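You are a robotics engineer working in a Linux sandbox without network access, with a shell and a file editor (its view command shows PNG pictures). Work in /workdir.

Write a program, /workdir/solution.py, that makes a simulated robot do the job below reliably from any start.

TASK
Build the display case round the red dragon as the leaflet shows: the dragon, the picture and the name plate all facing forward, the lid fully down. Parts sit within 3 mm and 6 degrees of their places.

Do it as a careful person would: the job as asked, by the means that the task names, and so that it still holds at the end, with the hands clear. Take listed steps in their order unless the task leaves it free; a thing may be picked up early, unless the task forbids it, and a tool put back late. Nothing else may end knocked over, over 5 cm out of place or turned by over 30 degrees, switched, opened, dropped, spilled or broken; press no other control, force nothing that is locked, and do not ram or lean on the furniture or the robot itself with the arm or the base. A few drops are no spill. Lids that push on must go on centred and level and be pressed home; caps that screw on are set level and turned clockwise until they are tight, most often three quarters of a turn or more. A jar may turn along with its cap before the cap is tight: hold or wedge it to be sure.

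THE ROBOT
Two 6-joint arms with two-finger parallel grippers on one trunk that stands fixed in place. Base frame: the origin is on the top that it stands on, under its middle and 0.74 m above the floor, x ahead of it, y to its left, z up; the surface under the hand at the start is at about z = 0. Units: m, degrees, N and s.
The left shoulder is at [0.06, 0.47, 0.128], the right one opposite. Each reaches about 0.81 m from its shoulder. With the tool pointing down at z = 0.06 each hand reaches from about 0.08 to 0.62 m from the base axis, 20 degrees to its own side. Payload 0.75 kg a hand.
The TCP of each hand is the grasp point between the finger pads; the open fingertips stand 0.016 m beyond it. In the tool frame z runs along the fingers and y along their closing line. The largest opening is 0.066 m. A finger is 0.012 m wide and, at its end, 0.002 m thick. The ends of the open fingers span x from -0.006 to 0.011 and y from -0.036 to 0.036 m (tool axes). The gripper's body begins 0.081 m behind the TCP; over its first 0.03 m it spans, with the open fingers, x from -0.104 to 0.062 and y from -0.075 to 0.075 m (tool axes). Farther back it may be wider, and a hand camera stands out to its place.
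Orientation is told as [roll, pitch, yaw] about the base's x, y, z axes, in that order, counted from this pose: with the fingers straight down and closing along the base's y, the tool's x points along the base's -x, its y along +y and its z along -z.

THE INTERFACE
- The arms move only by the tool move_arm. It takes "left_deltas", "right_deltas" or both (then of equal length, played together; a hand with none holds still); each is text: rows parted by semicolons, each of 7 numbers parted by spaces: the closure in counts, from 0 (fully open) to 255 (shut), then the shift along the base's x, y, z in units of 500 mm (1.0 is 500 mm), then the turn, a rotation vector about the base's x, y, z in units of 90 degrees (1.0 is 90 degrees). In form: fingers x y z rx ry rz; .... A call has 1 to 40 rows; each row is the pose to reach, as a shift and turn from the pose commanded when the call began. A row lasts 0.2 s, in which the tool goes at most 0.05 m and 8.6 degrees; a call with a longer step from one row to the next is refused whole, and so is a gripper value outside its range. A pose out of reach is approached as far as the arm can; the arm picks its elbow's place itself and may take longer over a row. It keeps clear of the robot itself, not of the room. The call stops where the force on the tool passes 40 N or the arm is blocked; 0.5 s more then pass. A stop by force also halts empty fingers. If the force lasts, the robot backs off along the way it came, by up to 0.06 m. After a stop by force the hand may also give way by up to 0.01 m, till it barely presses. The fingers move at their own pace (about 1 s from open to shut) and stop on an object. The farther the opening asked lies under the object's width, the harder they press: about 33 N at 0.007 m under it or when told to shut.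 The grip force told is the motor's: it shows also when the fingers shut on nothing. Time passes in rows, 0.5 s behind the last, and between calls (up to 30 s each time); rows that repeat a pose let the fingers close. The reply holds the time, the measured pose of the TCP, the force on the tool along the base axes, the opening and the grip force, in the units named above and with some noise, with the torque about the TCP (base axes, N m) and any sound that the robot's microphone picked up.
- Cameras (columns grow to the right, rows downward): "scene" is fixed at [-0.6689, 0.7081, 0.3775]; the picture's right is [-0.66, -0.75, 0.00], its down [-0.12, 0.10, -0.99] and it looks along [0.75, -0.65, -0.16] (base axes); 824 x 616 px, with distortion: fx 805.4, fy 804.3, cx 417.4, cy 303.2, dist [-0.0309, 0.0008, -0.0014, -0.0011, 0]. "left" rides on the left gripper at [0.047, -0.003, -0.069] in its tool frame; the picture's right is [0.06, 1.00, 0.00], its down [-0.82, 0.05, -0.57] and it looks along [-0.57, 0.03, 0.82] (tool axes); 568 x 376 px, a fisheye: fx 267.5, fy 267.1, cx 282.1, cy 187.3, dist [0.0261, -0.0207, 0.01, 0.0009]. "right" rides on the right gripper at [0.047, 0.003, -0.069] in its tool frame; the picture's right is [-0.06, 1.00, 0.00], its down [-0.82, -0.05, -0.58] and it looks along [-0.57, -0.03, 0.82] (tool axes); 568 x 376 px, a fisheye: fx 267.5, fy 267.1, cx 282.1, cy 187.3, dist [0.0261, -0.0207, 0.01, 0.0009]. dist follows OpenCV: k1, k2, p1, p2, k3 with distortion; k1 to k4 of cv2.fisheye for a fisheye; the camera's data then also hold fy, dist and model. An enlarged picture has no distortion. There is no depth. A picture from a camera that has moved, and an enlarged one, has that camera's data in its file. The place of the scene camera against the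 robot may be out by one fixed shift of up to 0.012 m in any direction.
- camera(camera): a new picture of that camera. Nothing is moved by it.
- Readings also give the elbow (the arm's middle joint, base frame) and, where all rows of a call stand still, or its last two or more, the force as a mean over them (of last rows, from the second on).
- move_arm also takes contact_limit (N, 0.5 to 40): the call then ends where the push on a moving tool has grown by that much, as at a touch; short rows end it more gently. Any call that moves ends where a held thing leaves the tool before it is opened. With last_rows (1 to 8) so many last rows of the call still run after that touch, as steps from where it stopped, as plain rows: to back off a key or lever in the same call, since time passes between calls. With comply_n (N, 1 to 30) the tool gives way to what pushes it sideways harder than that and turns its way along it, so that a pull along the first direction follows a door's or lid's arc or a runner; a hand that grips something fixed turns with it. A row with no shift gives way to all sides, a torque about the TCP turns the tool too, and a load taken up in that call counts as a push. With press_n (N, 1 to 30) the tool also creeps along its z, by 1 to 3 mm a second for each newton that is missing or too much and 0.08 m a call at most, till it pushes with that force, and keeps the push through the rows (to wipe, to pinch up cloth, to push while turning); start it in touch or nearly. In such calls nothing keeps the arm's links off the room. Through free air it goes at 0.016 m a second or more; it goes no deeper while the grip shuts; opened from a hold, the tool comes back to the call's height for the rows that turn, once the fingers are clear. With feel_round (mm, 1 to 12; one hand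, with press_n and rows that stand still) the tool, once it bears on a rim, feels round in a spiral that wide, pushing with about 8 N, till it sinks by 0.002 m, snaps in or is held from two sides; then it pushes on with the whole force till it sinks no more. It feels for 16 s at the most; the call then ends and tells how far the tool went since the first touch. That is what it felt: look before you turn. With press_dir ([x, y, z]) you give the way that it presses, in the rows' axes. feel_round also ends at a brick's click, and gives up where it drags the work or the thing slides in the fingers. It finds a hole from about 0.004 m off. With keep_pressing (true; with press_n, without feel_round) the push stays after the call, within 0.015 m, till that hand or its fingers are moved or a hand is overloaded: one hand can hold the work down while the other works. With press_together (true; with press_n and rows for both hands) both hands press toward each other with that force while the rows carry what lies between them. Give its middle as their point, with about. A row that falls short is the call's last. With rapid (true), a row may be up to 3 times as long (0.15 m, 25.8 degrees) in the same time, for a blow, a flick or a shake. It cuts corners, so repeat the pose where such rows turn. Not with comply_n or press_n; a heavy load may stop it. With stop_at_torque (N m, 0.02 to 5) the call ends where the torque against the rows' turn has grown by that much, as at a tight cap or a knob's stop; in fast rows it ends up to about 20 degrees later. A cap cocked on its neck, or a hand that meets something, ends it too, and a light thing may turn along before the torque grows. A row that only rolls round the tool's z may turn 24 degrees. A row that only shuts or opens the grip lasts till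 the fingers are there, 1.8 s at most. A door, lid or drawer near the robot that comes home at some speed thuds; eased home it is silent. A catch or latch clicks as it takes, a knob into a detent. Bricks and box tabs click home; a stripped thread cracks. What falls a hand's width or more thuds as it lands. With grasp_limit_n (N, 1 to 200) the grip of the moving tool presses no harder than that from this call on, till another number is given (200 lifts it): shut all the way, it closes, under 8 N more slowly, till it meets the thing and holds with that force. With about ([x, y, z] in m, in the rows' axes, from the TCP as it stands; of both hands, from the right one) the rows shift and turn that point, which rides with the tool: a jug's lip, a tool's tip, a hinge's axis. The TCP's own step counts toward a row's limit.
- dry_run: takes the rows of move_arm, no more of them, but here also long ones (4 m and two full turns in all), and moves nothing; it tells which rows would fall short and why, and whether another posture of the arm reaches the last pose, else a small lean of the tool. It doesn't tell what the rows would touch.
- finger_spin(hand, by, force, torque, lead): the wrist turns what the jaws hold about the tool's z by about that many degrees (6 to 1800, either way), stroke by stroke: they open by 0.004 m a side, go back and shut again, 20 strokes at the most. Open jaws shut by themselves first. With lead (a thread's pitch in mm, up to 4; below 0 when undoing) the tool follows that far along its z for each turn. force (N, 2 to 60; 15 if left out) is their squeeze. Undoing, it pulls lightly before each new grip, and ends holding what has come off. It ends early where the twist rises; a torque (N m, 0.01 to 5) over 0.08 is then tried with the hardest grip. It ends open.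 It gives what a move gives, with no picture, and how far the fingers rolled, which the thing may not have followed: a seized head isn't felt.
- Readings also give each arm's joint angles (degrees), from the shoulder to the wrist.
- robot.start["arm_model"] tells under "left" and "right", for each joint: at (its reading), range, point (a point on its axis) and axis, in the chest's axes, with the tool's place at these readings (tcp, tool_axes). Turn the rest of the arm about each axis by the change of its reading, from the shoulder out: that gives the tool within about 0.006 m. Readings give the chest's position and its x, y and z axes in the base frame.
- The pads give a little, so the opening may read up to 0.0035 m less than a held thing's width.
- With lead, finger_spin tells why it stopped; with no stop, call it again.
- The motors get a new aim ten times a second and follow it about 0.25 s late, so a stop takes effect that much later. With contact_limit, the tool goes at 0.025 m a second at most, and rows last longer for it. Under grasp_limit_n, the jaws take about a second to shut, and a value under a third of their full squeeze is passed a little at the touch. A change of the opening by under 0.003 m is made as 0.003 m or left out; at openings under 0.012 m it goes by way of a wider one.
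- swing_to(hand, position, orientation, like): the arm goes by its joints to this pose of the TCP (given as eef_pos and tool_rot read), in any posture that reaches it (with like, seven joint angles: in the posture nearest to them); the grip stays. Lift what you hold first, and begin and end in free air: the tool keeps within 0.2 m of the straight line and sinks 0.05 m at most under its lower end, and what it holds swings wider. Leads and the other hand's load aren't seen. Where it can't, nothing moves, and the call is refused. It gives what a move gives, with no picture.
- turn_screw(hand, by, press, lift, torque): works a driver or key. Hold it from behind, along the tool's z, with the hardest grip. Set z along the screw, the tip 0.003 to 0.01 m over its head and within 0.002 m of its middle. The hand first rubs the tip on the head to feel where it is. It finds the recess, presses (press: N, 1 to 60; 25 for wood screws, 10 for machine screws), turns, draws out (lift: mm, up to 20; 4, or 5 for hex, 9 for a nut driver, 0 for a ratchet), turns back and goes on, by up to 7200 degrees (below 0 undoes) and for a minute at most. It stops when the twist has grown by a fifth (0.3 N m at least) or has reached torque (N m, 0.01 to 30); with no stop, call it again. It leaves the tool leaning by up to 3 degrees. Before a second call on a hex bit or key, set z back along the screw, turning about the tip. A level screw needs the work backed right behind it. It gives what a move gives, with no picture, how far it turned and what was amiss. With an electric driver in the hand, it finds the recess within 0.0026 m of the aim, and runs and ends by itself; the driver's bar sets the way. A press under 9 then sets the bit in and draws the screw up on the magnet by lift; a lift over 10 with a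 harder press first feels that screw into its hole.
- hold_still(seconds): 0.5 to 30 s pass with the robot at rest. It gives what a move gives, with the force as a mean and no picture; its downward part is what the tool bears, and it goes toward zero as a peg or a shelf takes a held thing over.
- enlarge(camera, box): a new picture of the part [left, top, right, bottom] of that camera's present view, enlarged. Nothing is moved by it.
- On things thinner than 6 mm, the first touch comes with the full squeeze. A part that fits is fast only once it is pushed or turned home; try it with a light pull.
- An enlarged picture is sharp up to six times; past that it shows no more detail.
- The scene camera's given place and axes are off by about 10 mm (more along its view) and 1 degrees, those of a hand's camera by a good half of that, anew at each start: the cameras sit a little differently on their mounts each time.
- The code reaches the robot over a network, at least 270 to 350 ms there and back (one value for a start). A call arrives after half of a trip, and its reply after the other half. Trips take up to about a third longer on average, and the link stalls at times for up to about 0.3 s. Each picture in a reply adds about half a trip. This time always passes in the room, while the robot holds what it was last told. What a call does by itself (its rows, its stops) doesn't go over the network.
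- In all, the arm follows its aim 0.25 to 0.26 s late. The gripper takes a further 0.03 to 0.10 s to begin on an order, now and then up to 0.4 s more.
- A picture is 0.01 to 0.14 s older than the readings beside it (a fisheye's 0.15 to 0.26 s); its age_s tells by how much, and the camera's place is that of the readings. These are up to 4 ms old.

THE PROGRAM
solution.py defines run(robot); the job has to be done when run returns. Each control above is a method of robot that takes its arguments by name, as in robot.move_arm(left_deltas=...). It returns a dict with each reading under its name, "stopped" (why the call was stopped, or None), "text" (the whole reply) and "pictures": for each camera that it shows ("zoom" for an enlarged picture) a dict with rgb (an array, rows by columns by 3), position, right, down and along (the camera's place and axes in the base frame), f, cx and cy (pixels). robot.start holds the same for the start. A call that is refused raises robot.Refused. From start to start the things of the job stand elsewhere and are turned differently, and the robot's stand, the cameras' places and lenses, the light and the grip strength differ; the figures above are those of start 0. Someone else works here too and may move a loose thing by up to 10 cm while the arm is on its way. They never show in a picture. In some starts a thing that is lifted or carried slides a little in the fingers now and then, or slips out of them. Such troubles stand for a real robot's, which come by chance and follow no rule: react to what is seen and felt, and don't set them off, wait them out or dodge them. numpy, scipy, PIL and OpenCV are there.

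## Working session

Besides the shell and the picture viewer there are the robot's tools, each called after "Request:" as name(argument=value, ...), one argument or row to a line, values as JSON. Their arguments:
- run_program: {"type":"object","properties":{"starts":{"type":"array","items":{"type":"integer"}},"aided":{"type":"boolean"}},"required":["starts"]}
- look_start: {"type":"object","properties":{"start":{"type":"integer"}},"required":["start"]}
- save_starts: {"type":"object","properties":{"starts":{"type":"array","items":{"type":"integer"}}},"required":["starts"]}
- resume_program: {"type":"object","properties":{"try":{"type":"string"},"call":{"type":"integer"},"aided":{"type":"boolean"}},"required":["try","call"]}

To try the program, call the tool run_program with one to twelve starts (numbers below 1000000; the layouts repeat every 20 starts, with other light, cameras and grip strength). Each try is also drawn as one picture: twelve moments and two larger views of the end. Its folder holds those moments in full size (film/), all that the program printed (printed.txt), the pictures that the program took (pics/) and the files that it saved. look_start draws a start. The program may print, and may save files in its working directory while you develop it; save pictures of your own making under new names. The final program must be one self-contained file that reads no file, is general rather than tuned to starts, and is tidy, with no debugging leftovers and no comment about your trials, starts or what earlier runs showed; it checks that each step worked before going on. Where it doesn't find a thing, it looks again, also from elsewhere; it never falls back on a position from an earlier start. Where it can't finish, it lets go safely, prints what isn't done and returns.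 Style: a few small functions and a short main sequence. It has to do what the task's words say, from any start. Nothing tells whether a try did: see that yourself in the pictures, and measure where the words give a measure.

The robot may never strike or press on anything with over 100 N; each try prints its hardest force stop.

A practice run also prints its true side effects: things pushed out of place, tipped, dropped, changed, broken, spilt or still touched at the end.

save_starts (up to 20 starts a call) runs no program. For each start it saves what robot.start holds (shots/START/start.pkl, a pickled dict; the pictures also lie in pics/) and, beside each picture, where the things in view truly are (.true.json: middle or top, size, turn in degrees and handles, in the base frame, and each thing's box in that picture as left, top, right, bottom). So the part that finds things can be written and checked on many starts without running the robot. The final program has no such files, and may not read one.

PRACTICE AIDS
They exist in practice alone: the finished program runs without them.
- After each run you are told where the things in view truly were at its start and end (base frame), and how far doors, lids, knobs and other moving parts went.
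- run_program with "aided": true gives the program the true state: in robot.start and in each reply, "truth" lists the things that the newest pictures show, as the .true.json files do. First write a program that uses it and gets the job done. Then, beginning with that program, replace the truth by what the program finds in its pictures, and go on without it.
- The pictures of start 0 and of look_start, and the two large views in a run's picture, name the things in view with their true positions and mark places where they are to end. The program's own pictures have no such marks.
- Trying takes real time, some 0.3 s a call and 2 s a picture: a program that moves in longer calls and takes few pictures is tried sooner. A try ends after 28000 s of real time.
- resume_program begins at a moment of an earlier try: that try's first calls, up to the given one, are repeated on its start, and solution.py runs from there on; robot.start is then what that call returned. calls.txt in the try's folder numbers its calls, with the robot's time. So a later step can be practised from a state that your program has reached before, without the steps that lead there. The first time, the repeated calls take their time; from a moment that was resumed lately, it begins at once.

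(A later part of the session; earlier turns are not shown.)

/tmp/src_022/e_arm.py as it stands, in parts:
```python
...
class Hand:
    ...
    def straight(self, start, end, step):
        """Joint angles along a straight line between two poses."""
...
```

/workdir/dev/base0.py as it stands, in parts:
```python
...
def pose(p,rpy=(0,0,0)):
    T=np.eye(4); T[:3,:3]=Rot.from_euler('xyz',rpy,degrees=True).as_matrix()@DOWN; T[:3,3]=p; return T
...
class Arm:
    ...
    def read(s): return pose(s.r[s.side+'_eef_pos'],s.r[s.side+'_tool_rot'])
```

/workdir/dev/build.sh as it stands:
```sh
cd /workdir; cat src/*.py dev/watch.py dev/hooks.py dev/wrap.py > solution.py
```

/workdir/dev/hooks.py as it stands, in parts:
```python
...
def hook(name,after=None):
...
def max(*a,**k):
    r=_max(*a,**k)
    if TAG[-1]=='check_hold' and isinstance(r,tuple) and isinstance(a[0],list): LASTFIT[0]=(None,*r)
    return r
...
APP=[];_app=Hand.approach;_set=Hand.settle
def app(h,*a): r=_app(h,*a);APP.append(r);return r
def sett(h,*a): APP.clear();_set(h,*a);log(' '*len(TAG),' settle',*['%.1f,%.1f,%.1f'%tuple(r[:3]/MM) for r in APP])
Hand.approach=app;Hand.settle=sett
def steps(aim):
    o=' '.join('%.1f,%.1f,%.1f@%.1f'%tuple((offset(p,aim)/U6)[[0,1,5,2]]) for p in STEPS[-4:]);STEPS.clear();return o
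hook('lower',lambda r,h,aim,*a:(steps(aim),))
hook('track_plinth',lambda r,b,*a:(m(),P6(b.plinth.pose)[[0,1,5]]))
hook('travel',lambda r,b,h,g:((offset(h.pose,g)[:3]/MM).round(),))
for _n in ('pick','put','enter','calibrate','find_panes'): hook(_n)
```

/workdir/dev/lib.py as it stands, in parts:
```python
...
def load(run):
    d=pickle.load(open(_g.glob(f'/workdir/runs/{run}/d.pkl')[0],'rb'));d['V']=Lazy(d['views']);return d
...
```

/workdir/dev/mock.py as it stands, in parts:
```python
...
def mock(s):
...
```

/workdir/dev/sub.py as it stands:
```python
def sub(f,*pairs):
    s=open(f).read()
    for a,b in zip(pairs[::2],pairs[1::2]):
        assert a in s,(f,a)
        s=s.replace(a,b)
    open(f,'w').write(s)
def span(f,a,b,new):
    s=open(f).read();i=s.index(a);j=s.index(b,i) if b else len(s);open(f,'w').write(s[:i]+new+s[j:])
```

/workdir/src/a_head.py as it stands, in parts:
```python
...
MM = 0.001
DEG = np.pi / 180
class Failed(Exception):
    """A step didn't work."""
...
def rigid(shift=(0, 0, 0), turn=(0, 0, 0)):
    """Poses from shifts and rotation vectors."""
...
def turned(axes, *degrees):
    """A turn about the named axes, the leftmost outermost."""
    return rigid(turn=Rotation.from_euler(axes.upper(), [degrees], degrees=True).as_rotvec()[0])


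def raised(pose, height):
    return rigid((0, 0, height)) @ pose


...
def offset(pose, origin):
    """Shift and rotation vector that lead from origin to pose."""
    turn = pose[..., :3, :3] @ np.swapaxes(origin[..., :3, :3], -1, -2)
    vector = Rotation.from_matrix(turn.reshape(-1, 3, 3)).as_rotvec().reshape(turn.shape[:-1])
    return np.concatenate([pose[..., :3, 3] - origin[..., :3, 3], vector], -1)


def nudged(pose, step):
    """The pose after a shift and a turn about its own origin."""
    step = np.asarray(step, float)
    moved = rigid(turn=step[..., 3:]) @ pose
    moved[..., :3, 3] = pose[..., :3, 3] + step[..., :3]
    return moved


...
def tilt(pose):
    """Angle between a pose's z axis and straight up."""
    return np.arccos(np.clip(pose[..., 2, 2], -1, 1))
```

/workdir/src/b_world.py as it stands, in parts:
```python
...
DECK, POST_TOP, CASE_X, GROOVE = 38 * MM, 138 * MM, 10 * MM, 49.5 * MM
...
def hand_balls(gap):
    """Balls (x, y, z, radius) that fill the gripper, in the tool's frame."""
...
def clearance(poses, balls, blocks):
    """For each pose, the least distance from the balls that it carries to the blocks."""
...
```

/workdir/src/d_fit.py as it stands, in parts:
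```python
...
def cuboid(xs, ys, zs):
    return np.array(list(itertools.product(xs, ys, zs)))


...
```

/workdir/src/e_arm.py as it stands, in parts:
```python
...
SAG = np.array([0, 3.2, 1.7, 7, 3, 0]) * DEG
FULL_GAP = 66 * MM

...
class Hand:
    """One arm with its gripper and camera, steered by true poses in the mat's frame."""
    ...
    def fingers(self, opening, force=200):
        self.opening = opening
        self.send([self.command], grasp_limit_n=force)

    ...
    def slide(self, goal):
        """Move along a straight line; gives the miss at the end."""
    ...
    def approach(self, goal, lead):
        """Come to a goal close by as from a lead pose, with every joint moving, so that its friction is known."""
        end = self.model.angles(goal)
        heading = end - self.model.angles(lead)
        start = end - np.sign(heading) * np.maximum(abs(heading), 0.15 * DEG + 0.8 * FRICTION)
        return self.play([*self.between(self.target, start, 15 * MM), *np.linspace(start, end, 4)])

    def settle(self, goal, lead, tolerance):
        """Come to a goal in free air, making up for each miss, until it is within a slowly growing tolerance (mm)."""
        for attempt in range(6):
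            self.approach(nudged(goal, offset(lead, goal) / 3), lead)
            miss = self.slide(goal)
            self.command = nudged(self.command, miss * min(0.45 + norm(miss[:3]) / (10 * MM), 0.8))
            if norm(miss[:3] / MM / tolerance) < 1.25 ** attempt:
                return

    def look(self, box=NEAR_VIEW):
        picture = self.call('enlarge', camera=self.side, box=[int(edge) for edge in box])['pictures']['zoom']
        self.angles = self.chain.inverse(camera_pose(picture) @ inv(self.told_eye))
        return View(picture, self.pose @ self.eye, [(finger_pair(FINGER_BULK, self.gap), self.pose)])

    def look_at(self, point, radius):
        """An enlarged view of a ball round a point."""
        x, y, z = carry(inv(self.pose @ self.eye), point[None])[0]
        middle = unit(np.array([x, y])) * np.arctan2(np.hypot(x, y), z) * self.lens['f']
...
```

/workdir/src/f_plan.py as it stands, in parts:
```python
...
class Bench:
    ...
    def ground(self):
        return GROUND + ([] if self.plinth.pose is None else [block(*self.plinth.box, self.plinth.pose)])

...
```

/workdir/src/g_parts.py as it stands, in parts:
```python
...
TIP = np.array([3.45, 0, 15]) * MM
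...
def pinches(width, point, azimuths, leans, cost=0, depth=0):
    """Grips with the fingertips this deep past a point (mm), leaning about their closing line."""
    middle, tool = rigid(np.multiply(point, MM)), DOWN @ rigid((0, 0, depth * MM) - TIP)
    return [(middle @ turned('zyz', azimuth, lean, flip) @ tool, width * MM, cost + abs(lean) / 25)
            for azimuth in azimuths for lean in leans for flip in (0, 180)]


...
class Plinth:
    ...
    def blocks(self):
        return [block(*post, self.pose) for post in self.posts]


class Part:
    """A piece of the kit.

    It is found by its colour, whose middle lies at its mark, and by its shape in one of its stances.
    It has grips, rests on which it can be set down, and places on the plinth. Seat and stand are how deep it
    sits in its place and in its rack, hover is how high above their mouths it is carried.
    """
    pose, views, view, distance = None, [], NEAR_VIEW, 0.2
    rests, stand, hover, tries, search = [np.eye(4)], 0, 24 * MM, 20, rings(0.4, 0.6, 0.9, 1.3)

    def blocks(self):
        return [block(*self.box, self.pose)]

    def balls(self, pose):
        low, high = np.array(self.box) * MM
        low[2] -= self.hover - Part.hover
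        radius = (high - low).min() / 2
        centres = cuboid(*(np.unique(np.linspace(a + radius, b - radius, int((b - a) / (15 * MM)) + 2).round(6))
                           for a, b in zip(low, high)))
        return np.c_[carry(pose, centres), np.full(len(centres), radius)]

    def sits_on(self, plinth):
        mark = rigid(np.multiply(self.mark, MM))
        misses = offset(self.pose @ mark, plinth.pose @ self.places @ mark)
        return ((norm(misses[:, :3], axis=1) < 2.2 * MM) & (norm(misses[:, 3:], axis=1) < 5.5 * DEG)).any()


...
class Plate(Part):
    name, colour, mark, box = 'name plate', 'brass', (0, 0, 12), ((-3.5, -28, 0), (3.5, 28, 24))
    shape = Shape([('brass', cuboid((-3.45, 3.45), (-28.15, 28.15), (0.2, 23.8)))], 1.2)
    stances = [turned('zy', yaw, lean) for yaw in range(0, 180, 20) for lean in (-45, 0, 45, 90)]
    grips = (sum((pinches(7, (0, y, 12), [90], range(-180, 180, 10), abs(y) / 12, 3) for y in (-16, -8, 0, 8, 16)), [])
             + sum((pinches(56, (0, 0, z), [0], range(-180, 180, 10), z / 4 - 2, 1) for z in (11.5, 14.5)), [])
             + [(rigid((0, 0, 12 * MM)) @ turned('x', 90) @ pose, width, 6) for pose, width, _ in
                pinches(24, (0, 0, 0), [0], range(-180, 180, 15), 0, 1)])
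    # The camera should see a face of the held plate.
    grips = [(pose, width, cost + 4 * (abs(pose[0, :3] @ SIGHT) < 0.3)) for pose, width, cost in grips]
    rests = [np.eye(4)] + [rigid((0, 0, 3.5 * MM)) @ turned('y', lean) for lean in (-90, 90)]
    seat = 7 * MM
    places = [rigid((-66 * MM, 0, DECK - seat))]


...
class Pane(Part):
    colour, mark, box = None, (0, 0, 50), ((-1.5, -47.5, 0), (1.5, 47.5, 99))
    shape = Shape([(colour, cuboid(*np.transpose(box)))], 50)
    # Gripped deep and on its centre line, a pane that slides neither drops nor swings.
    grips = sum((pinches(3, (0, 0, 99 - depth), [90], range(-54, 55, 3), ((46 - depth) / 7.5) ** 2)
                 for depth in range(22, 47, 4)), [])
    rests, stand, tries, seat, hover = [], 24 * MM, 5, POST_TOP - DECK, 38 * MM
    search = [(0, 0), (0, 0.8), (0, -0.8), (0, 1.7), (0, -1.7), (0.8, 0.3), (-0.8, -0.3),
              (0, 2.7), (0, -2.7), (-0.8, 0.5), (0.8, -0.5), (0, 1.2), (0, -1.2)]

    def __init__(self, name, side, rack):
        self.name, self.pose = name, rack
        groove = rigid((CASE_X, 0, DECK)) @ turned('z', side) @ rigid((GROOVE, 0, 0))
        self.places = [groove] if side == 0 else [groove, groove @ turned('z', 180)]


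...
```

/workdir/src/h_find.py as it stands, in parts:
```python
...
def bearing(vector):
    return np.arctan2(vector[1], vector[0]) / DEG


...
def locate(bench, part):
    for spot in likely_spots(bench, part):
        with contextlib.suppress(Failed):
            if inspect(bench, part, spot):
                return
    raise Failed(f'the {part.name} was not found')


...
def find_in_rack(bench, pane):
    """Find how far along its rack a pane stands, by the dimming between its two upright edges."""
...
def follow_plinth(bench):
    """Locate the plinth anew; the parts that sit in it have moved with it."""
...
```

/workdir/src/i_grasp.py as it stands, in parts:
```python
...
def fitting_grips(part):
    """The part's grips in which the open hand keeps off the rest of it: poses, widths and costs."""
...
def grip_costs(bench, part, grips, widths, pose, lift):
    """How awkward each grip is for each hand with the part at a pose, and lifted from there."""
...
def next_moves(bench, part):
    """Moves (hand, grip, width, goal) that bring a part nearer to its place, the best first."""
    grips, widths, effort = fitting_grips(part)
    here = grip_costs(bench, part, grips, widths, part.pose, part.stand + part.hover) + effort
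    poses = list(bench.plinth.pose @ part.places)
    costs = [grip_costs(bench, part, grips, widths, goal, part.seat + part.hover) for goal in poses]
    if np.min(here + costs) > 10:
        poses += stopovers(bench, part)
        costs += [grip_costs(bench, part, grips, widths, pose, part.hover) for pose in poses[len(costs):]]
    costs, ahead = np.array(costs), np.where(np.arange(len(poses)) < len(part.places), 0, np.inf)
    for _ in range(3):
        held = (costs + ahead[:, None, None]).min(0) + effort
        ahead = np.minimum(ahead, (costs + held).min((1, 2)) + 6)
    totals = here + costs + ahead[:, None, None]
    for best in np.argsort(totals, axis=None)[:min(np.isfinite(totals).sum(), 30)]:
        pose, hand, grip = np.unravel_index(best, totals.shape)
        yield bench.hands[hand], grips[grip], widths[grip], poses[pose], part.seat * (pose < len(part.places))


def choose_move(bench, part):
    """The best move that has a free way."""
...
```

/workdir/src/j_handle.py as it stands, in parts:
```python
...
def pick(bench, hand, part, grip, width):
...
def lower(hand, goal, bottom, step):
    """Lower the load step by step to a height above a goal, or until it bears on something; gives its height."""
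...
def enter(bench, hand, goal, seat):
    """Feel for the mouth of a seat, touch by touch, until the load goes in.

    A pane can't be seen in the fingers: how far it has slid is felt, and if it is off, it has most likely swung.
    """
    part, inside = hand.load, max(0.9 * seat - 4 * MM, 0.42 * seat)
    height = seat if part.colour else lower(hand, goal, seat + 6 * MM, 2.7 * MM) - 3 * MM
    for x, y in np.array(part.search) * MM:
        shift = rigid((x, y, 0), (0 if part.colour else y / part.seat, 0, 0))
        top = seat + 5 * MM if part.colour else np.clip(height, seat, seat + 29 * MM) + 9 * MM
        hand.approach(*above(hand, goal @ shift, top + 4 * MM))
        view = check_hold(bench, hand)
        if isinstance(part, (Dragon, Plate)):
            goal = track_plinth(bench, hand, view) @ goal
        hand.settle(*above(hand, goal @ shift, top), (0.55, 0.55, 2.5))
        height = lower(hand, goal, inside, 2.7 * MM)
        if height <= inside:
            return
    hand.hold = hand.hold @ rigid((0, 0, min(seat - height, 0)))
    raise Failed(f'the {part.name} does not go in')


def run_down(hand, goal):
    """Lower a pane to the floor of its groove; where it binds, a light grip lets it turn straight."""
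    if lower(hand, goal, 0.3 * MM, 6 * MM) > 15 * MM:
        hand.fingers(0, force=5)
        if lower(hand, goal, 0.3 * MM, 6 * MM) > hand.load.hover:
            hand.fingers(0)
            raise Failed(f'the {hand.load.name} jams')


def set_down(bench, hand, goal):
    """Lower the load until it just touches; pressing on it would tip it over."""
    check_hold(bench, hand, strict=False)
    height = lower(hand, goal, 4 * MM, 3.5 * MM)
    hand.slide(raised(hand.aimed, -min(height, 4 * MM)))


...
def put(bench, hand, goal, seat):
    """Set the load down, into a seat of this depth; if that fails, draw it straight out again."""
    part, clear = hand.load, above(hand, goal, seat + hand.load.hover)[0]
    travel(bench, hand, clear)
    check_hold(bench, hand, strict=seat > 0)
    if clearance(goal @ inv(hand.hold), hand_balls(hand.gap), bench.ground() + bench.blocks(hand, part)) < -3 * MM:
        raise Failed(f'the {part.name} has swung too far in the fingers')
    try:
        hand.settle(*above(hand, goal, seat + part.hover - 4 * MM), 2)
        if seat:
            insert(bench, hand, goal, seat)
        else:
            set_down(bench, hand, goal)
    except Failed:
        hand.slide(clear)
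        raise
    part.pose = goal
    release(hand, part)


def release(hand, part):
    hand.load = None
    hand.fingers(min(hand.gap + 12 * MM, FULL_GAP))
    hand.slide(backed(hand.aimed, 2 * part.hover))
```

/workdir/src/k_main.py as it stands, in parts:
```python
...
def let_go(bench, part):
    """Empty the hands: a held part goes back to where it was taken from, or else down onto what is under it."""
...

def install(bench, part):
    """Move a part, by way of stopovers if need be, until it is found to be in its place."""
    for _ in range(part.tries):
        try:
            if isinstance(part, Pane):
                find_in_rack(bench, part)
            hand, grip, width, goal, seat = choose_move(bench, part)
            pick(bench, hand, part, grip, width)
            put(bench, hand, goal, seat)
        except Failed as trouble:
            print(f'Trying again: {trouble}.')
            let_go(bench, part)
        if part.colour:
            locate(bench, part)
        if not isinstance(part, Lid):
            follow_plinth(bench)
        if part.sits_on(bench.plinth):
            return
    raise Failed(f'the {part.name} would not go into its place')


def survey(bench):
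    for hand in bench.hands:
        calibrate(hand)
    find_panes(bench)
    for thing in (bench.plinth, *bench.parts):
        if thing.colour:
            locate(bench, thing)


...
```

```bash
cd /workdir; cat > dev/panes.py <<'E'
__name__='x'
exec(open('/workdir/dev/mock.py').read())
for s in map(int,sys.argv[1:]):
    b=mock(s);o=[f'{s}: B={(-b.hands[0].model.base[:2,3]).round(3)}']
    for p in b.parts[:2]: p.pose=p.places[0]
    for p in b.parts[2:6]:
        try: h,g,w,goal,seat=choose_move(b,p)
        except Failed: o.append('FAIL');continue
        o.append(f"{p.name[:2]}:{h.side[0]} d{99-(g@rigid(TIP))[2,3]/MM:.0f} l{180-tilt(g)/DEG:.0f};");p.pose=goal
    print(*o,flush=True)
E
nproc; seq 0 19 | xargs -P 4 -n 5 python3 dev/panes.py | sort -n
```

```text
2
0: B=[ 0.24 -0.01] ba:l d42 l15; le:l d42 l0; fr:l d46 l0; ri:r d30 l30;
1: B=[0.29 0.1 ] ba:l d42 l0; le:l d42 l0; fr:l d42 l0; ri:l d42 l0;
2: B=[ 0.24 -0.06] ba:l d42 l24; le:l d42 l15; fr:l d42 l15; ri:r d42 l18;
3: B=[ 0.34 -0.01] ba:l d38 l30; le:l d42 l12; fr:l d42 l12; ri:r d26 l36;
4: B=[ 0.34 -0.06] ba:l d46 l39; le:l d38 l30; fr:r d38 l30; ri:r d34 l24;
5: B=[0.29 0.04] ba:l d42 l9; le:l d42 l0; fr:l d42 l0; ri:l d38 l21;
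6: B=[0.24 0.04] ba:l d42 l0; le:l d42 l0; fr:l d42 l0; ri:l d42 l15;
7: B=[ 0.29 -0.1 ] ba:r d38 l27; le:r d42 l21; fr:r d42 l12; ri:r d42 l9;
8: B=[ 0.34 -0.01] ba:l d38 l30; le:l d42 l12; fr:l d42 l12; ri:r d26 l36;
9: B=[ 0.24 -0.01] ba:l d42 l15; le:l d42 l0; fr:l d46 l0; ri:r d30 l30;
10: B=[0.34 0.04] ba:l d42 l18; le:l d42 l0; fr:l d42 l0; ri:l d30 l30;
11: B=[ 0.24 -0.01] ba:l d42 l15; le:l d42 l0; fr:l d46 l0; ri:r d30 l30;
12: B=[0.29 0.04] ba:l d42 l9; le:l d42 l0; fr:l d42 l0; ri:l d38 l21;
13: B=[ 0.24 -0.01] ba:l d42 l15; le:l d42 l0; fr:l d46 l0; ri:r d30 l30;
14: B=[ 0.24 -0.01] ba:l d42 l15; le:l d42 l0; fr:l d46 l0; ri:r d30 l30;
15: B=[0.29 0.1 ] ba:l d42 l0; le:l d42 l0; fr:l d42 l0; ri:l d42 l0;
16: B=[0.29 0.04] ba:l d42 l9; le:l d42 l0; fr:l d42 l0; ri:l d38 l21;
17: B=[0.24 0.04] ba:l d42 l0; le:l d42 l0; fr:l d42 l0; ri:l d42 l15;
18: B=[ 0.24 -0.01] ba:l d42 l15; le:l d42 l0; fr:l d46 l0; ri:r d30 l30;
19: B=[0.29 0.04] ba:l d42 l9; le:l d42 l0; fr:l d42 l0; ri:l d38 l21;
```

```bash
cd /workdir; cat dev/tilts.py; ls -d runs/0*/d.pkl | wc -l; for p in 027 029 031 043; do python3 dev/tilts.py $p 2>&1 | cut -c1-230; done | head -70
```

```text
exec(open('/workdir/dev/lib.py').read())
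import re
# tilts.py runprefix: per pane grip: lean, y, depth, then true tilt and slide at each check_hold
for r in sorted(_g.glob(f'/workdir/runs/{sys.argv[1]}*')):
    d=load(r.split('/')[-1]);on=False
    for l in open(r+'/log.txt'):
        w=l.split()
        if w[0]=='choose_move':
            on='pane' in l or 'backdrop' in l;n=0
            if on: g=np.array(re.findall(r'\[([^\]]*)\]',l)[0].split(),float);print(f"\n{r.split('/')[-1]} {w[3][:2]} y{g[1]:.0f} d{99-g[2]:.0f} l{g[4]:.0f}:",end=' ')
        if on and w[0]=='check_hold' and 'RAISED' not in l and n<7:
            n+=1;i=d['views'][int(w[2][1:])];c=carry(i['ppose'],np.array([(0,0,49.5)])*MM)[0]
            T=[t for t in i['truth'] if 'pane' in t['name']];t=min(T,key=lambda t:norm(t['centre']-d['B']-c));e=(t['centre']-d['B']-c)@i['ppose'][:3,:3]/MM
            print(f"{t['tilt']:.0f}/{tilt(i['ppose'])/DEG:.0f}({e[1]:.0f},{e[2]:.0f})",end=' ')
122

027_start20 ba y0 d38 l-15: 1/1(-1,-0) 0/0(-1,0) 0/0(0,0) 
027_start20 le y0 d46 l-0: 1/1(-0,-16) 1/1(-1,-24) 1/0(-0,-24) 0/1(-0,-25) 
027_start20 fr y0 d46 l-0: 1/1(1,-0) 0/0(1,0) 0/0(1,-0) 0/0(0,0) 
027_start20 ri y12 d46 l-30: 1/1(-0,0) 1/1(-0,0) 0/0(0,-0) 
027_start23 ba y0 d38 l-25: 1/1(0,-0) 0/0(1,0) 0/0(0,-0) 
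027_start23 le y0 d46 l5: 1/1(-0,0) 1/1(0,-4) 0/0(-0,-5) 
027_start23 fr y0 d46 l-10: 1/1(-0,0) 1/1(-1,0) 0/0(-0,0) 
027_start23 ri y24 d38 l-45: 1/1(1,0) 4/1(1,-2) 4/0(1,-2) 5/0(2,-3) 4/1(1,-3) 5/1(1,-3) 4/1(2,-2) 
027_start23 ri y24 d38 l-45: 1/1(9,0) 1/1(9,-0) 0/0(9,-0) 0/0(9,-1) 1/1(9,-1) 1/1(9,-0) 1/1(9,0) 
027_start23 ri y24 d38 l-45: 1/1(12,-0) 2/1(12,-4) 2/0(13,-3) 3/0(13,-3) 2/0(12,-4) 4/1(12,-3) 2/1(12,-4) 
027_start23 ri y24 d38 l-45: 1/1(23,-0) 1/1(22,-1) 0/0(22,-0) 0/0(23,-1) 0/0(23,-0) 1/1(22,-0) 1/1(22,0) 
027_start23 ri y24 d38 l-45: 1/1(26,0) 2/1(26,-5) 1/0(26,-5) 0/1(25,-5) 1/0(25,-5) 0/1(26,-5) 2/1(26,-5) 
027_start24 ba y12 d46 l35: 1/1(0,-0) 0/0(1,-0) 0/0(-0,-0) 1/0(-0,-1) 0/1(1,-0) 1/1(-0,0) 
027_start24 le y0 d38 l-30: 1/1(1,0) 0/0(-0,-0) 0/0(-0,-0) 
027_start24 fr y12 d46 l-25: 1/1(1,0) 1/1(1,1) 0/0(0,0) 1/1(1,1) 0/1(1,0) 1/1(1,0) 1/1(1,0) 
027_start24 ri y12 d38 l-30: 1/1(1,1) 0/0(1,0) 0/0(1,1) 
027_start27 ba y0 d38 l-25: 1/1(0,0) 0/0(1,-0) 0/0(0,-1) 1/1(1,-0) 0/0(1,-0) 
027_start27 le y0 d46 l-20: 1/1(2,1) 1/1(2,0) 0/1(2,0) 1/1(1,1) 0/1(2,1) 2/1(2,1) 2/1(2,0) 
027_start27 fr y0 d46 l-10: 1/1(0,-0) 0/1(0,0) 0/0(-1,-0) 
027_start27 ri y0 d38 l-10: 1/1(1,-0) 0/0(1,0) 0/0(0,-0) 
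027_start30 ba y0 d38 l-20: 1/1(-0,0) 0/0(-0,0) 0/0(0,0) 0/0(0,0) 
027_start30 le y0 d46 l-0: 1/1(-0,0) 0/1(0,0) 0/0(0,-0) 
027_start30 fr y0 d46 l-0: 1/1(0,1) 0/0(0,1) 0/0(-0,0) 
027_start30 ri y12 d46 l-30: 1/1(0,0) 1/1(1,-0) 0/0(1,0) 
027_start33 ba y0 d38 l-15: 1/1(1,-0) 0/0(0,0) 0/0(0,0) 0/0(0,1) 
027_start33 le y0 d46 l-0: 1/1(-0,0) 1/1(-1,0) 0/0(-0,0) 
027_start33 fr y0 d46 l-0: 1/1(0,0) 0/1(-0,-0) 0/0(-0,-1) 
027_start33 ri y12 d46 l-30: 1/1(0,1) 1/1(0,0) 0/0(0,0) 1/1(0,0) 1/0(0,1) 0/1(0,1) 2/1(0,1) 
027_start36 ba y0 d46 l5: 1/1(0,0) 0/0(-0,0) 0/0(0,0) 0/0(1,0) 1/1(-0,-0) 1/1(0,-0) 1/1(1,-0) 
027_start36 le y0 d46 l-0: 1/1(0,0) 1/0(0,0) 0/0(0,-0) 
027_start36 fr y0 d46 l-0: 1/1(-0,-0) 0/0(-1,0) 0/0(-0,0) 
027_start36 ri y0 d38 l-20: 1/1(-0,1) 1/1(0,1) 0/0(1,0) 1/1(0,-0) 
027_start4 ba y0 d46 l-40: 1/1(-2,1) 0/0(-1,0) 0/0(-1,0) 0/0(-1,0) 1/1(-1,0) 1/1(-1,0) 
027_start4 le y0 d38 l-30: 1/1(-0,0) 1/1(-0,-3) 1/0(-0,-10) 2/1(1,-9) 1/0(0,-15) 
027_start4 fr y12 d46 l-25: 8/1(2,-10) 9/0(2,-11) 9/0(2,-11) 9/0(2,-11) 9/0(2,-11) 10/1(2,-10) 8/1(2,-11) 
027_start4 fr y12 d46 l-25: 1/1(-6,-0) 2/0(-6,-1) 2/0(-6,-1) 3/1(-6,-0) 2/0(-6,-1) 3/1(-6,-1) 1/1(-6,-1) 
027_start4 fr y-12 d46 l-25: 1/1(-4,0) 0/0(-4,1) 0/0(-5,0) 0/0(-5,1) 0/0(-4,-0) 1/1(-4,1) 1/1(-5,-0) 
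027_start4 fr y12 d46 l-25: 6/1(-2,-12) 9/0(-1,-15) 9/0(-1,-14) 12/1(0,-17) 11/1(1,-18) 12/1(0,-17) 11/1(-0,-18) 
027_start4 fr y-12 d46 l-25: 

029_start11 ba y0 d42 l-12: 1/1(1,-0) 0/0(1,-7) 0/0(1,-7) 
029_start11 le y0 d42 l-0: 1/1(-0,-1) 0/0(-0,-8) 0/0(-1,-8) 
029_start11 fr y0 d42 l-0: 1/1(-1,-0) 0/0(-0,-6) 1/0(0,-7) 1/1(-0,-7) 
029_start11 ri y0 d30 l-30: 1/1(-0,-1) 1/1(-1,-1) 0/0(-0,-1) 
029_start13 ba y0 d42 l-15: 1/1(0,0) 0/0(-0,0) 0/0(1,-1) 1/0(0,-1) 
029_start13 le y0 d42 l-0: 1/1(-0,0) 0/0(-0,0) 0/0(-1,1) 
029_start13 fr y0 d42 l-0: 1/1(1,1) 0/0(0,1) 0/0(-0,1) 1/0(0,0) 
029_start13 ri y0 d30 l-30: 1/1(-1,0) 1/0(-0,-7) 1/0(0,-7) 1/0(-1,-7) 1/1(-0,-7) 
029_start14 ba y0 d42 l-15: 1/1(0,-0) 0/0(0,-0) 0/0(0,0) 
029_start14 le y0 d42 l-0: 1/1(0,0) 1/1(-0,0) 0/0(-1,1) 
029_start14 fr y0 d46 l-0: 1/1(-0,0) 1/0(-0,-3) 0/0(0,-3) 0/0(0,-3) 
029_start14 ri y0 d30 l-30: 1/1(1,0) 1/1(1,0) 0/0(-0,-0) 
029_start23 ba y0 d38 l-27: 1/1(-0,-1) 0/0(1,-0) 0/0(-0,-0) 0/0(1,-0) 
029_start23 le y0 d42 l-9: 1/1(-0,0) 1/1(0,-0) 0/0(0,0) 1/1(0,0) 
029_start23 fr y0 d42 l-12: 1/1(1,-0) 0/0(1,0) 0/0(1,-1) 
029_start23 ri y0 d26 l-36: 1/1(-0,-0) 1/1(0,-1) 0/0(-0,0) 
029_start24 ba y0 d42 l-39: 1/1(1,0) 0/0(0,0) 0/0(-0,-1) 0/0(0,-0) 
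029_start24 le y0 d38 l-30: 1/1(-0,-0) 1/1(-0,0) 0/0(-0,0) 0/0(-1,0) 
029_start24 fr y0 d34 l-24: 1/1(0,-0) 1/1(-0,-0) 0/0(0,-1) 0/0(1,-0) 
029_start24 ri y0 d34 l-24: 1/1(0,1) 0/1(-0,1) 0/0(0,1) 
029_start4 ba y0 d46 l-39: 1/1(-0,0) 1/1(0,-0) 0/0(0,-3) 0/0(-0,-2) 
029_start4 le y0 d38 l-30: 1/1(-0,0) 1/1(-1,0) 0/0(-0,-4) 
029_start4 fr y0 d34 l-24: 1/1(-0,-0) 0/0(0,0) 0/0(-1,0) 
029_start4 ri y0 d34 l-24: 1/1(-0,-0) 1/1(-1,0) 0/0(-1,-0) 
029_start6 ba y0 d42 l-0: 1/1(1,1) 0/0(0,0) 0/0(0,-0) 
029_start6 le y0 d42 l-0: 1/1(1,0) 1/1(1,0) 0/0(0,-0) 
029_start6 fr y0 d42 l-0: 1/1(-0,1) 0/0(-1,1) 0/0(-1,1) 
029_start6 ri y0 d42 l-15: 1/1(-1,0) 0/0(-1,1) 0/0(-1,0) 0/0(-0,0) 1/0(-1,-0) 1/1(-1,1) 
029_start8 ba y0 d38 l-27: 1/0(1,-0) 0/0(0,-0) 0/0(1,-1) 
```

```bash
cd /workdir; cat > dev/cover.py <<'E'
__name__='x'
exec(open('/workdir/dev/mock.py').read())
middle=rigid((0,0,.012));rng=np.random.default_rng(1)
def room(b,p): 
    pts=cuboid((-3.4,3.4),np.linspace(-28,28,15),np.linspace(0,24,7))*MM
    return clearance(p.pose,np.c_[pts,0*pts[:,0]],b.ground()+b.blocks(b.hands[0],p))
def draw_pose(b,p,kind):
    while True:
        yaw=rng.uniform(0,360);face=rng.choice([90,-90])
        if kind=='deck': p.pose=rigid((rng.uniform(-.08,-.03),rng.uniform(-.06,.06),.0415))@turned('zy',yaw,face)@inv(middle)
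        if kind=='deckal': p.pose=rigid((rng.uniform(-.08,-.04),rng.uniform(-.05,.05),.0415))@turned('zy',rng.normal(0,15),face)@inv(middle)
        if kind=='stand': p.pose=rigid((rng.uniform(-.08,-.05),rng.uniform(-.05,.05),.038))@turned('z',rng.normal(0,20))
        if kind=='beside':
            p.pose=rigid((rng.uniform(-.115,-.04),rng.uniform(-.1,.1),.0115))@turned('zy',yaw,face)@inv(middle)
        if kind=='lean':
            a=rng.uniform(35,70);side=rng.choice([0,0,90]);L=.028
            c=np.array([-(L*np.cos(a*DEG))*(2*.03/np.sin(a*DEG)/.056-1)-.0035/np.sin(a*DEG)-.0005,rng.uniform(-.05,.05),.0082+L*np.sin(a*DEG)+.0035*np.cos(a*DEG)])
            p.pose=turned('z',side)@rigid((-.082 if side==0 else -.064,0,0))@rigid(c)@turned('y',-a)@turned('zy',rng.choice([90,-90]),face)@inv(middle)
        if room(b,p)>-.0003: return
for kind in sys.argv[2:]:
    o=[];t0=time.time()
    for k in range(int(sys.argv[1])):
        b=mock([0,1,2,3,4,5,6,7,10][k%9]);b.parts[0].pose=b.parts[0].places[0];p=b.parts[1];draw_pose(b,p,kind)
        if k==0: G=list(fitting_grips(p))
        here=grip_costs(b,p,G[0],G[1],p.pose,p.hover)
        ok=np.isfinite(here).any()
        if ok and 'FULL' in __import__('os').environ:
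            try: choose_move(b,p)
            except Failed: ok=False;print('noway',end=' ')
        o.append(ok)
        if not ok and 'V' in __import__('os').environ: print(((p.pose@middle)[:2,3]/MM).round(),round((bearing(p.pose[:3,1]))%180-90),end='; ')
    print(kind,np.mean(o).round(2),len(G[0]),f'{time.time()-t0:.0f}s',flush=True)
E
V=1 python3 dev/cover.py 45 deck deckal stand beside lean
```

```text
[-41.  14.] 44; [-54.  -5.] -30; [-38.   1.] 33; [-47.  -8.] -43; [-58. -16.] -49; [-66. -22.] 40; [-42.  12.] -81; [-46.   0.] -30; [-45.   3.] -9; [-42. -17.] 72; [-43.  -7.] -77; [-43.  12.] 38; [-41. -30.] -76; [-48.  14.] -12; deck 0.69 552 2s
[-51.   6.] -8; [-44.  -8.] 2; deckal 0.96 552 2s
stand 1.0 552 2s
[-59.  94.] 19; [-91.  97.] 70; [-81.  97.] 47; [-74.  94.] -48; [-68. 100.] 44; [-49.  86.] 72; [-89.  88.] 72; beside 0.84 552 2s
lean 1.0 552 2s
```

```bash
cd /workdir; cat > /tmp/e.py <<'E'
exec(open('/workdir/dev/sub.py').read())
sub('/workdir/src/g_parts.py',"""             + [(rigid((0, 0, 12 * MM)) @ turned('x', 90) @ pose, width, 6) for pose, width, _ in
                pinches(24, (0, 0, 0), [0], range(-180, 180, 15), 0, 1)])""",
"""             + [(rigid((0, y * MM, 12 * MM)) @ turned('x', 90) @ pose, width, 6 + abs(y) / 10)
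                for pose, width, _ in pinches(24, (0, 0, 0), [0], range(-180, 180, 10), 0, 1)
                for y in (-20, -10, 0, 10, 20)])""")
E
python3 /tmp/e.py; V=1 python3 dev/cover.py 90 deck deckal beside; python3 dev/mock.py 1 9 11
```

```text
[-41.  14.] 44; [-54.  -5.] -30; [-38.   1.] 33; [-47.  -8.] -43; [-46.   0.] -30; [-45.   3.] -9; [-43.  12.] 38; [-48.  14.] -12; [-46.  -9.] 49; deck 0.9 864 6s
[-41. -11.] 14; [-50.  14.] -12; [-56.   8.] -18; [-40.  10.] -6; [-54.  11.] -2; [-45.   5.] -23; deckal 0.93 864 6s
[-69.  95.] -53; [-63.  85.] -77; [-90.  94.] 36; [-94.  92.] -33; [-82.  96.] 53; [-82.  91.] 61; [-57.  99.] -27; [-73.  95.] -64; [-74.  91.] -62; [-60.  93.] 50; [-71.  82.] -71; [-44.  94.] -65; [-76.  85.] -71; [-92.  72.] -38; beside 0.84 864 6s
1: dr:lw12l0 na:lw56l80 ba:lw3l0 le:lw3l0 fr:lw3l0 ri:lw3l0 li:lw22l20
9: dr:rw12l0 na:rw56l50->[-115. -140.] 13s na:rw56l20 ba:lw3l15 le:lw3l0 fr:lw3l0 ri:rw3l30 li:rw22l0
11: dr:rw12l0 na:lw56l120->[-115. -120.] 14s na:rw56l50->[-105. -240.] 14s na:rw56l20 ba:lw3l15 le:lw3l0 fr:lw3l0 ri:rw3l30 li:rw22l0
```

```bash
cd /workdir; cat > /tmp/e.py <<'E'
exec(open('/workdir/dev/sub.py').read())
sub('/workdir/src/g_parts.py',
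"""    It has grips, rests on which it can be set down, and places on the plinth. Seat and stand are how deep it
    sits in its place and in its rack, hover is how high above their mouths it is carried.
""","""    It has grips, rests on which it can be set down, and places on the plinth. Seat and stand are how deep it
    sits in its place and in its rack, hover is how high above their mouths it is carried, and glide is how far
    it may be left to slide home by itself.
""",
"rests, stand, hover, tries, search = [np.eye(4)], 0, 24 * MM, 20, rings","rests, stand, hover, glide, search = [np.eye(4)], 0, 24 * MM, 0, rings",
"""((46 - depth) / 7.5) ** 2)
                 for depth in range(22, 47, 4)), [])
    rests, stand, tries, seat, hover = [], 24 * MM, 5, POST_TOP - DECK, 38 * MM""",
"""((48 - depth) / 6) ** 2)
                 for depth in range(24, 49, 4)), [])
    rests, stand, seat, hover, glide = [], 24 * MM, POST_TOP - DECK, 44 * MM, 20 * MM""")
sub('/workdir/src/i_grasp.py',
"""    costs = [grip_costs(bench, part, grips, widths, goal, part.seat + part.hover) for goal in poses]
""","""    lift = part.seat + part.hover - part.glide
    costs = [grip_costs(bench, part, grips, widths, raised(goal, part.glide), lift) for goal in poses]
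""")
span('/workdir/src/j_handle.py','def run_down','def set_down','''def headroom(bench, hand, goal, margin):
    """The least height of the load above a goal at which the hand, shut or letting go, keeps off everything."""
    heights = np.arange(0, hand.load.hover, MM)
    balls = np.vstack([hand_balls(hand.gap), hand_balls(min(hand.gap + LET_GO, FULL_GAP))])
    room = clearance(rigid(np.outer(heights, (0, 0, 1))) @ goal @ inv(hand.hold), balls,
                     bench.ground() + bench.blocks(hand, hand.load))
    return (heights + MM)[room < margin].max(initial=0)


def run_down(bench, hand, goal):
    """Lower a pane down its groove as far as the hand can go; where it binds, a light grip lets it turn straight."""
    step, least = 6 * MM, headroom(bench, hand, goal, 1 * MM)
    bottom = least + step if least else 0.3 * MM
    if lower(hand, goal, bottom, step) > max(bottom, 15 * MM):
        hand.fingers(0, force=5)
        if lower(hand, goal, bottom, step) > hand.load.hover:
            hand.fingers(0)
            raise Failed(f'the {hand.load.name} jams')


''')
sub('/workdir/src/j_handle.py',"        run_down(hand, goal)","        run_down(bench, hand, goal)",
"""    if clearance(goal @ inv(hand.hold), hand_balls(hand.gap), bench.ground() + bench.blocks(hand, part)) < -3 * MM:
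""","""    if part.colour and headroom(bench, hand, goal, -3 * MM):
""","hand.gap + 12 * MM, FULL_GAP))\n    hand.slide","hand.gap + LET_GO, FULL_GAP))\n    hand.slide",
"np.clip(height, seat, seat + 29 * MM) + 9 * MM","np.clip(height + 9 * MM, seat + 9 * MM, seat + part.hover)")
sub('/workdir/src/e_arm.py',"FULL_GAP = 66 * MM","FULL_GAP, LET_GO = 66 * MM, 12 * MM")
span('/workdir/src/e_arm.py','    def settle','    def look(','''    def settle(self, goal, lead, tolerance):
        """Come to a goal, making up for each miss, until it is within a slowly growing tolerance (mm).

        A large miss that doesn't shrink means that the hand bears on something, and is left as it is.
        """
        size = np.inf
        for attempt in range(6):
            self.approach(nudged(goal, offset(lead, goal) / 3), lead)
            miss = self.slide(goal)
            before, size = size, norm(miss[:3])
            if size > max(0.85 * before, 2.5 * MM):
                return
            self.command = nudged(self.command, miss * min(0.45 + size / (10 * MM), 0.8))
            if norm(miss[:3] / MM / tolerance) < 1.25 ** attempt:
                return

''')
span('/workdir/src/k_main.py','def install','def survey','''def install(bench, part):
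    """Move a part, by way of stopovers if need be, until it is found to be in its place."""
    troubles = []
    for _ in range(20):
        try:
            if isinstance(part, Pane):
                find_in_rack(bench, part)
            hand, grip, width, goal, seat = choose_move(bench, part)
            pick(bench, hand, part, grip, width)
            put(bench, hand, goal, seat)
        except Failed as trouble:
            let_go(bench, part)
            troubles.append(str(trouble))
            if troubles.count(str(trouble)) > 4:
                raise
            print(f'Trying again: {trouble}.')
        if part.colour:
            locate(bench, part)
        if not isinstance(part, Lid):
            follow_plinth(bench)
        if part.sits_on(bench.plinth):
            return
    raise Failed(f'the {part.name} would not go into its place')


''')
sub('/workdir/dev/panes.py','''l{180-tilt(g)/DEG:.0f};");p.pose=goal''','''l{180-tilt(g)/DEG:.0f}");h.load,h.hold,h.gap=p,inv(g),.002;o.append(f"g{headroom(b,h,goal,MM)/MM:.0f};");h.load=None;p.pose=goal''')
E
python3 /tmp/e.py; echo 0 1 2 3 4 5 6 7 10 | xargs -P 2 -n 5 python3 dev/panes.py | sort -n; grep -h " settle" runs/0[234]*/log.txt | awk 'NF>3' | wc -l;  grep -h " settle" runs/0[234]*/log.txt | wc -l
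```

```text
0: B=[ 0.24 -0.01] ba:l d48 l12 g0; le:l d48 l0 g0; fr:l d48 l3 g0; ri:r d48 l30 g13;
1: B=[0.29 0.1 ] ba:l d48 l0 g0; le:l d48 l0 g0; fr:l d48 l0 g0; ri:l d48 l0 g0;
2: B=[ 0.24 -0.06] ba:l d48 l27 g11; le:l d48 l15 g4; fr:l d48 l15 g0; ri:r d48 l18 g0;
3: B=[ 0.34 -0.01] ba:l d48 l30 g13; le:l d48 l12 g0; fr:l d48 l12 g0; ri:r d44 l36 g18;
4: B=[ 0.34 -0.06] ba:l d48 l39 g27; le:l d48 l30 g13; fr:l d48 l27 g11; ri:r d48 l24 g8;
5: B=[0.29 0.04] ba:l d48 l9 g0; le:l d48 l0 g0; fr:l d48 l0 g0; ri:l d48 l24 g8;
6: B=[0.24 0.04] ba:l d48 l0 g0; le:l d48 l0 g0; fr:l d48 l0 g0; ri:l d48 l15 g4;
7: B=[ 0.29 -0.1 ] ba:r d48 l30 g13; le:r d48 l21 g4; fr:r d48 l12 g0; ri:r d48 l9 g0;
10: B=[0.34 0.04] ba:l d48 l18 g7; le:l d48 l0 g0; fr:l d48 l0 g0; ri:l d48 l30 g13;
556
2335
```

```bash
cd /workdir; cat > /tmp/s.py <<'E'
import glob,numpy as np
n=0;t=0
for f in sorted(glob.glob('/workdir/runs/0[234]*/log.txt')):
    if f.split('/')[-2]<'025': continue
    L=open(f).readlines()
    for i,l in enumerate(L):
        w=l.split()
        if w and w[0]=='settle':
            t+=1;s=[np.linalg.norm([float(x) for x in a.split(',')]) for a in w[1:]]
            if any(b>max(.85*a,2.5) for a,b in zip(s,s[1:])): n+=1;print(f.split('/')[-2],*w[1:],L[i+1].split()[0])
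print(n,t)
E
python3 /tmp/s.py | tail -30
```

```text
041_start13 -0.6,0.0,-1.0 -0.5,-0.1,-1.3 0.8,-2.4,-2.8 0.6,-3.3,-3.5 look_again
041_start13 -0.1,0.6,0.1 0.8,-0.6,-0.1 1.4,-1.6,-1.7 1.6,-1.6,-2.8 look_again
041_start4 0.2,0.1,-0.7 -1.1,0.1,-1.4 -2.7,0.9,-2.4 look_again
041_start4 0.4,0.2,-0.7 -1.1,0.6,-1.5 -1.6,0.7,-3.5 look_again
041_start4 -0.7,1.1,-0.2 0.1,-1.3,-0.7 0.5,-2.5,-2.3 1.1,-2.7,-3.9 1.4,-2.7,-3.8 look_again
042_start105 1.1,-0.1,0.0 -1.0,-0.0,-0.4 -0.7,1.4,-1.1 1.7,-1.3,-2.7 -1.1,1.3,0.4 -0.3,1.0,-0.6 lower
042_start105 -1.6,-1.5,-0.9 1.2,-0.2,-1.6 -0.8,-0.3,-4.1 -0.3,0.4,0.4 lower
042_start13 0.7,-0.7,-0.2 1.8,-0.3,-1.6 1.4,-0.2,-2.1 1.9,-1.4,-3.3 look_again
042_start13 -0.1,0.3,-1.2 1.4,-1.0,-2.0 2.4,-1.3,-3.7 look_again
042_start13 1.4,0.2,0.7 -1.3,-0.2,-0.4 -1.8,0.2,-1.0 -3.0,0.7,-2.8 look_again
042_start3 -0.1,0.4,0.4 -0.4,-1.1,-2.3 lower
042_start3 -0.1,0.8,1.5 0.5,0.4,-1.1 1.7,-1.6,-2.1 2.7,-2.3,-3.9 look_again
042_start3 -0.1,0.4,0.5 1.9,-0.6,-1.7 2.3,-1.4,-3.7 2.0,-1.7,-3.8 1.9,-2.7,-3.9 look_again
042_start4 -0.7,-0.8,-0.5 0.2,0.8,-1.5 -2.0,0.3,-2.8 look_again
042_start4 0.6,0.3,-0.1 -1.0,0.2,-1.3 -1.8,0.1,-2.2 -2.4,0.6,-3.9 look_again
043_start1 -1.8,-0.1,-2.1 -0.8,0.4,-1.5 -1.0,-0.4,0.4 0.5,1.1,0.9 0.0,-0.7,-4.1 lower
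043_start1 0.7,-1.3,-1.2 0.5,-1.3,-2.8 lower
043_start1 0.4,-2.1,5.5 -0.5,1.0,1.9 -0.6,-1.9,2.5 look_again
043_start105 0.4,0.1,2.1 -0.5,1.0,1.3 -0.9,-0.5,-2.3 check_hold
043_start11 0.4,-2.3,-0.6 0.4,0.4,-0.2 1.4,0.9,0.2 1.0,-1.7,-2.4 lower
043_start11 0.9,0.8,-1.3 -3.9,0.6,-1.8 0.8,0.6,-1.3 -1.9,2.0,-2.3 look_again
043_start11 0.6,0.1,1.8 -1.6,1.5,0.1 0.4,0.1,0.4 0.2,0.6,7.4 -0.8,-0.7,-4.8 lower
043_start11 2.1,-0.6,-2.3 0.6,0.4,5.6 check_hold
043_start11 -0.8,0.1,-1.6 -0.3,0.7,0.1 0.6,-0.2,2.9 lower
043_start17 -0.4,0.9,1.9 -0.8,1.1,3.2 lower
043_start18 -0.3,-1.3,1.7 1.1,0.1,1.6 -0.9,0.0,3.9 lower
043_start18 -1.4,-0.7,1.2 0.4,-0.8,5.6 0.4,-0.3,-5.5 0.3,-1.0,-3.7 0.3,0.4,-0.2 lower
043_start3 -0.5,0.6,3.2 0.8,-1.0,-1.0 -0.6,0.6,0.7 -0.4,-1.5,-2.6 lower
043_start3 -0.3,-0.6,-2.4 0.7,0.8,2.3 0.6,0.3,3.4 lower
123 1730
```

```bash
cd /workdir; cat > /tmp/e.py <<'E'
exec(open('/workdir/dev/sub.py').read())
sub('/workdir/src/e_arm.py',"        A large miss that doesn't shrink means that the hand bears on something, and is left as it is.\n","        A hand that stays too high in spite of that bears on something, and is pressed no further.\n",
"        size = np.inf\n","        high = 0\n",
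"""            before, size = size, norm(miss[:3])
            if size > max(0.85 * before, 2.5 * MM):
                return
            self.command = nudged(self.command, miss * min(0.45 + size / (10 * MM), 0.8))
""","""            if miss[2] > 0.85 * high > 2 * MM:
                return
            high = miss[2]
            self.command = nudged(self.command, miss * min(0.45 + norm(miss[:3]) / (10 * MM), 0.8))
""")
sub('/workdir/dev/hooks.py',"""def app(h,*a): r=_app(h,*a);APP.append(r);return r
""","""def app(h,*a): r=_app(h,*a);APP.append(r);return r
_sl2=Hand.slide
def sl2(h,a):
    r=_sl2(h,a)
    if APP: APP[-1]=r
    return r
Hand.slide=sl2
""","for _n in ('pick'","hook('headroom',lambda r,*a:(round(r/MM),))\nfor _n in ('pick'")
E
python3 /tmp/e.py; cat dev/exp6.py; sh dev/build.sh
```

```text
# dev scenario: lay the plate face down, believe the wrong foot, then install it
def run(robot):
    bench=Bench(robot,Plinth(),kit());survey(bench)
    dragon,part=bench.parts[:2]
    install(bench,dragon)
    keep=Plate.places,Plate.seat
    Plate.places=[p for p in stopovers(bench,part) if p[2,0]>.7][:90];Plate.seat=0
    _s=stopovers;globals()['stopovers']=lambda *a:[]
    hand,grip,width,goal,seat=choose_move(bench,part);globals()['stopovers']=_s
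    Plate.places,Plate.seat=keep
    try:
        pick(bench,hand,part,grip,width);put(bench,hand,goal,0)
    except Failed as e: print('setup',e);let_go(bench,part)
    mid=rigid((0,0,.012));part.pose=part.pose@mid@turned('x',180)@inv(mid)
    locate(bench,part)
    install(bench,part);print('plate in')
```

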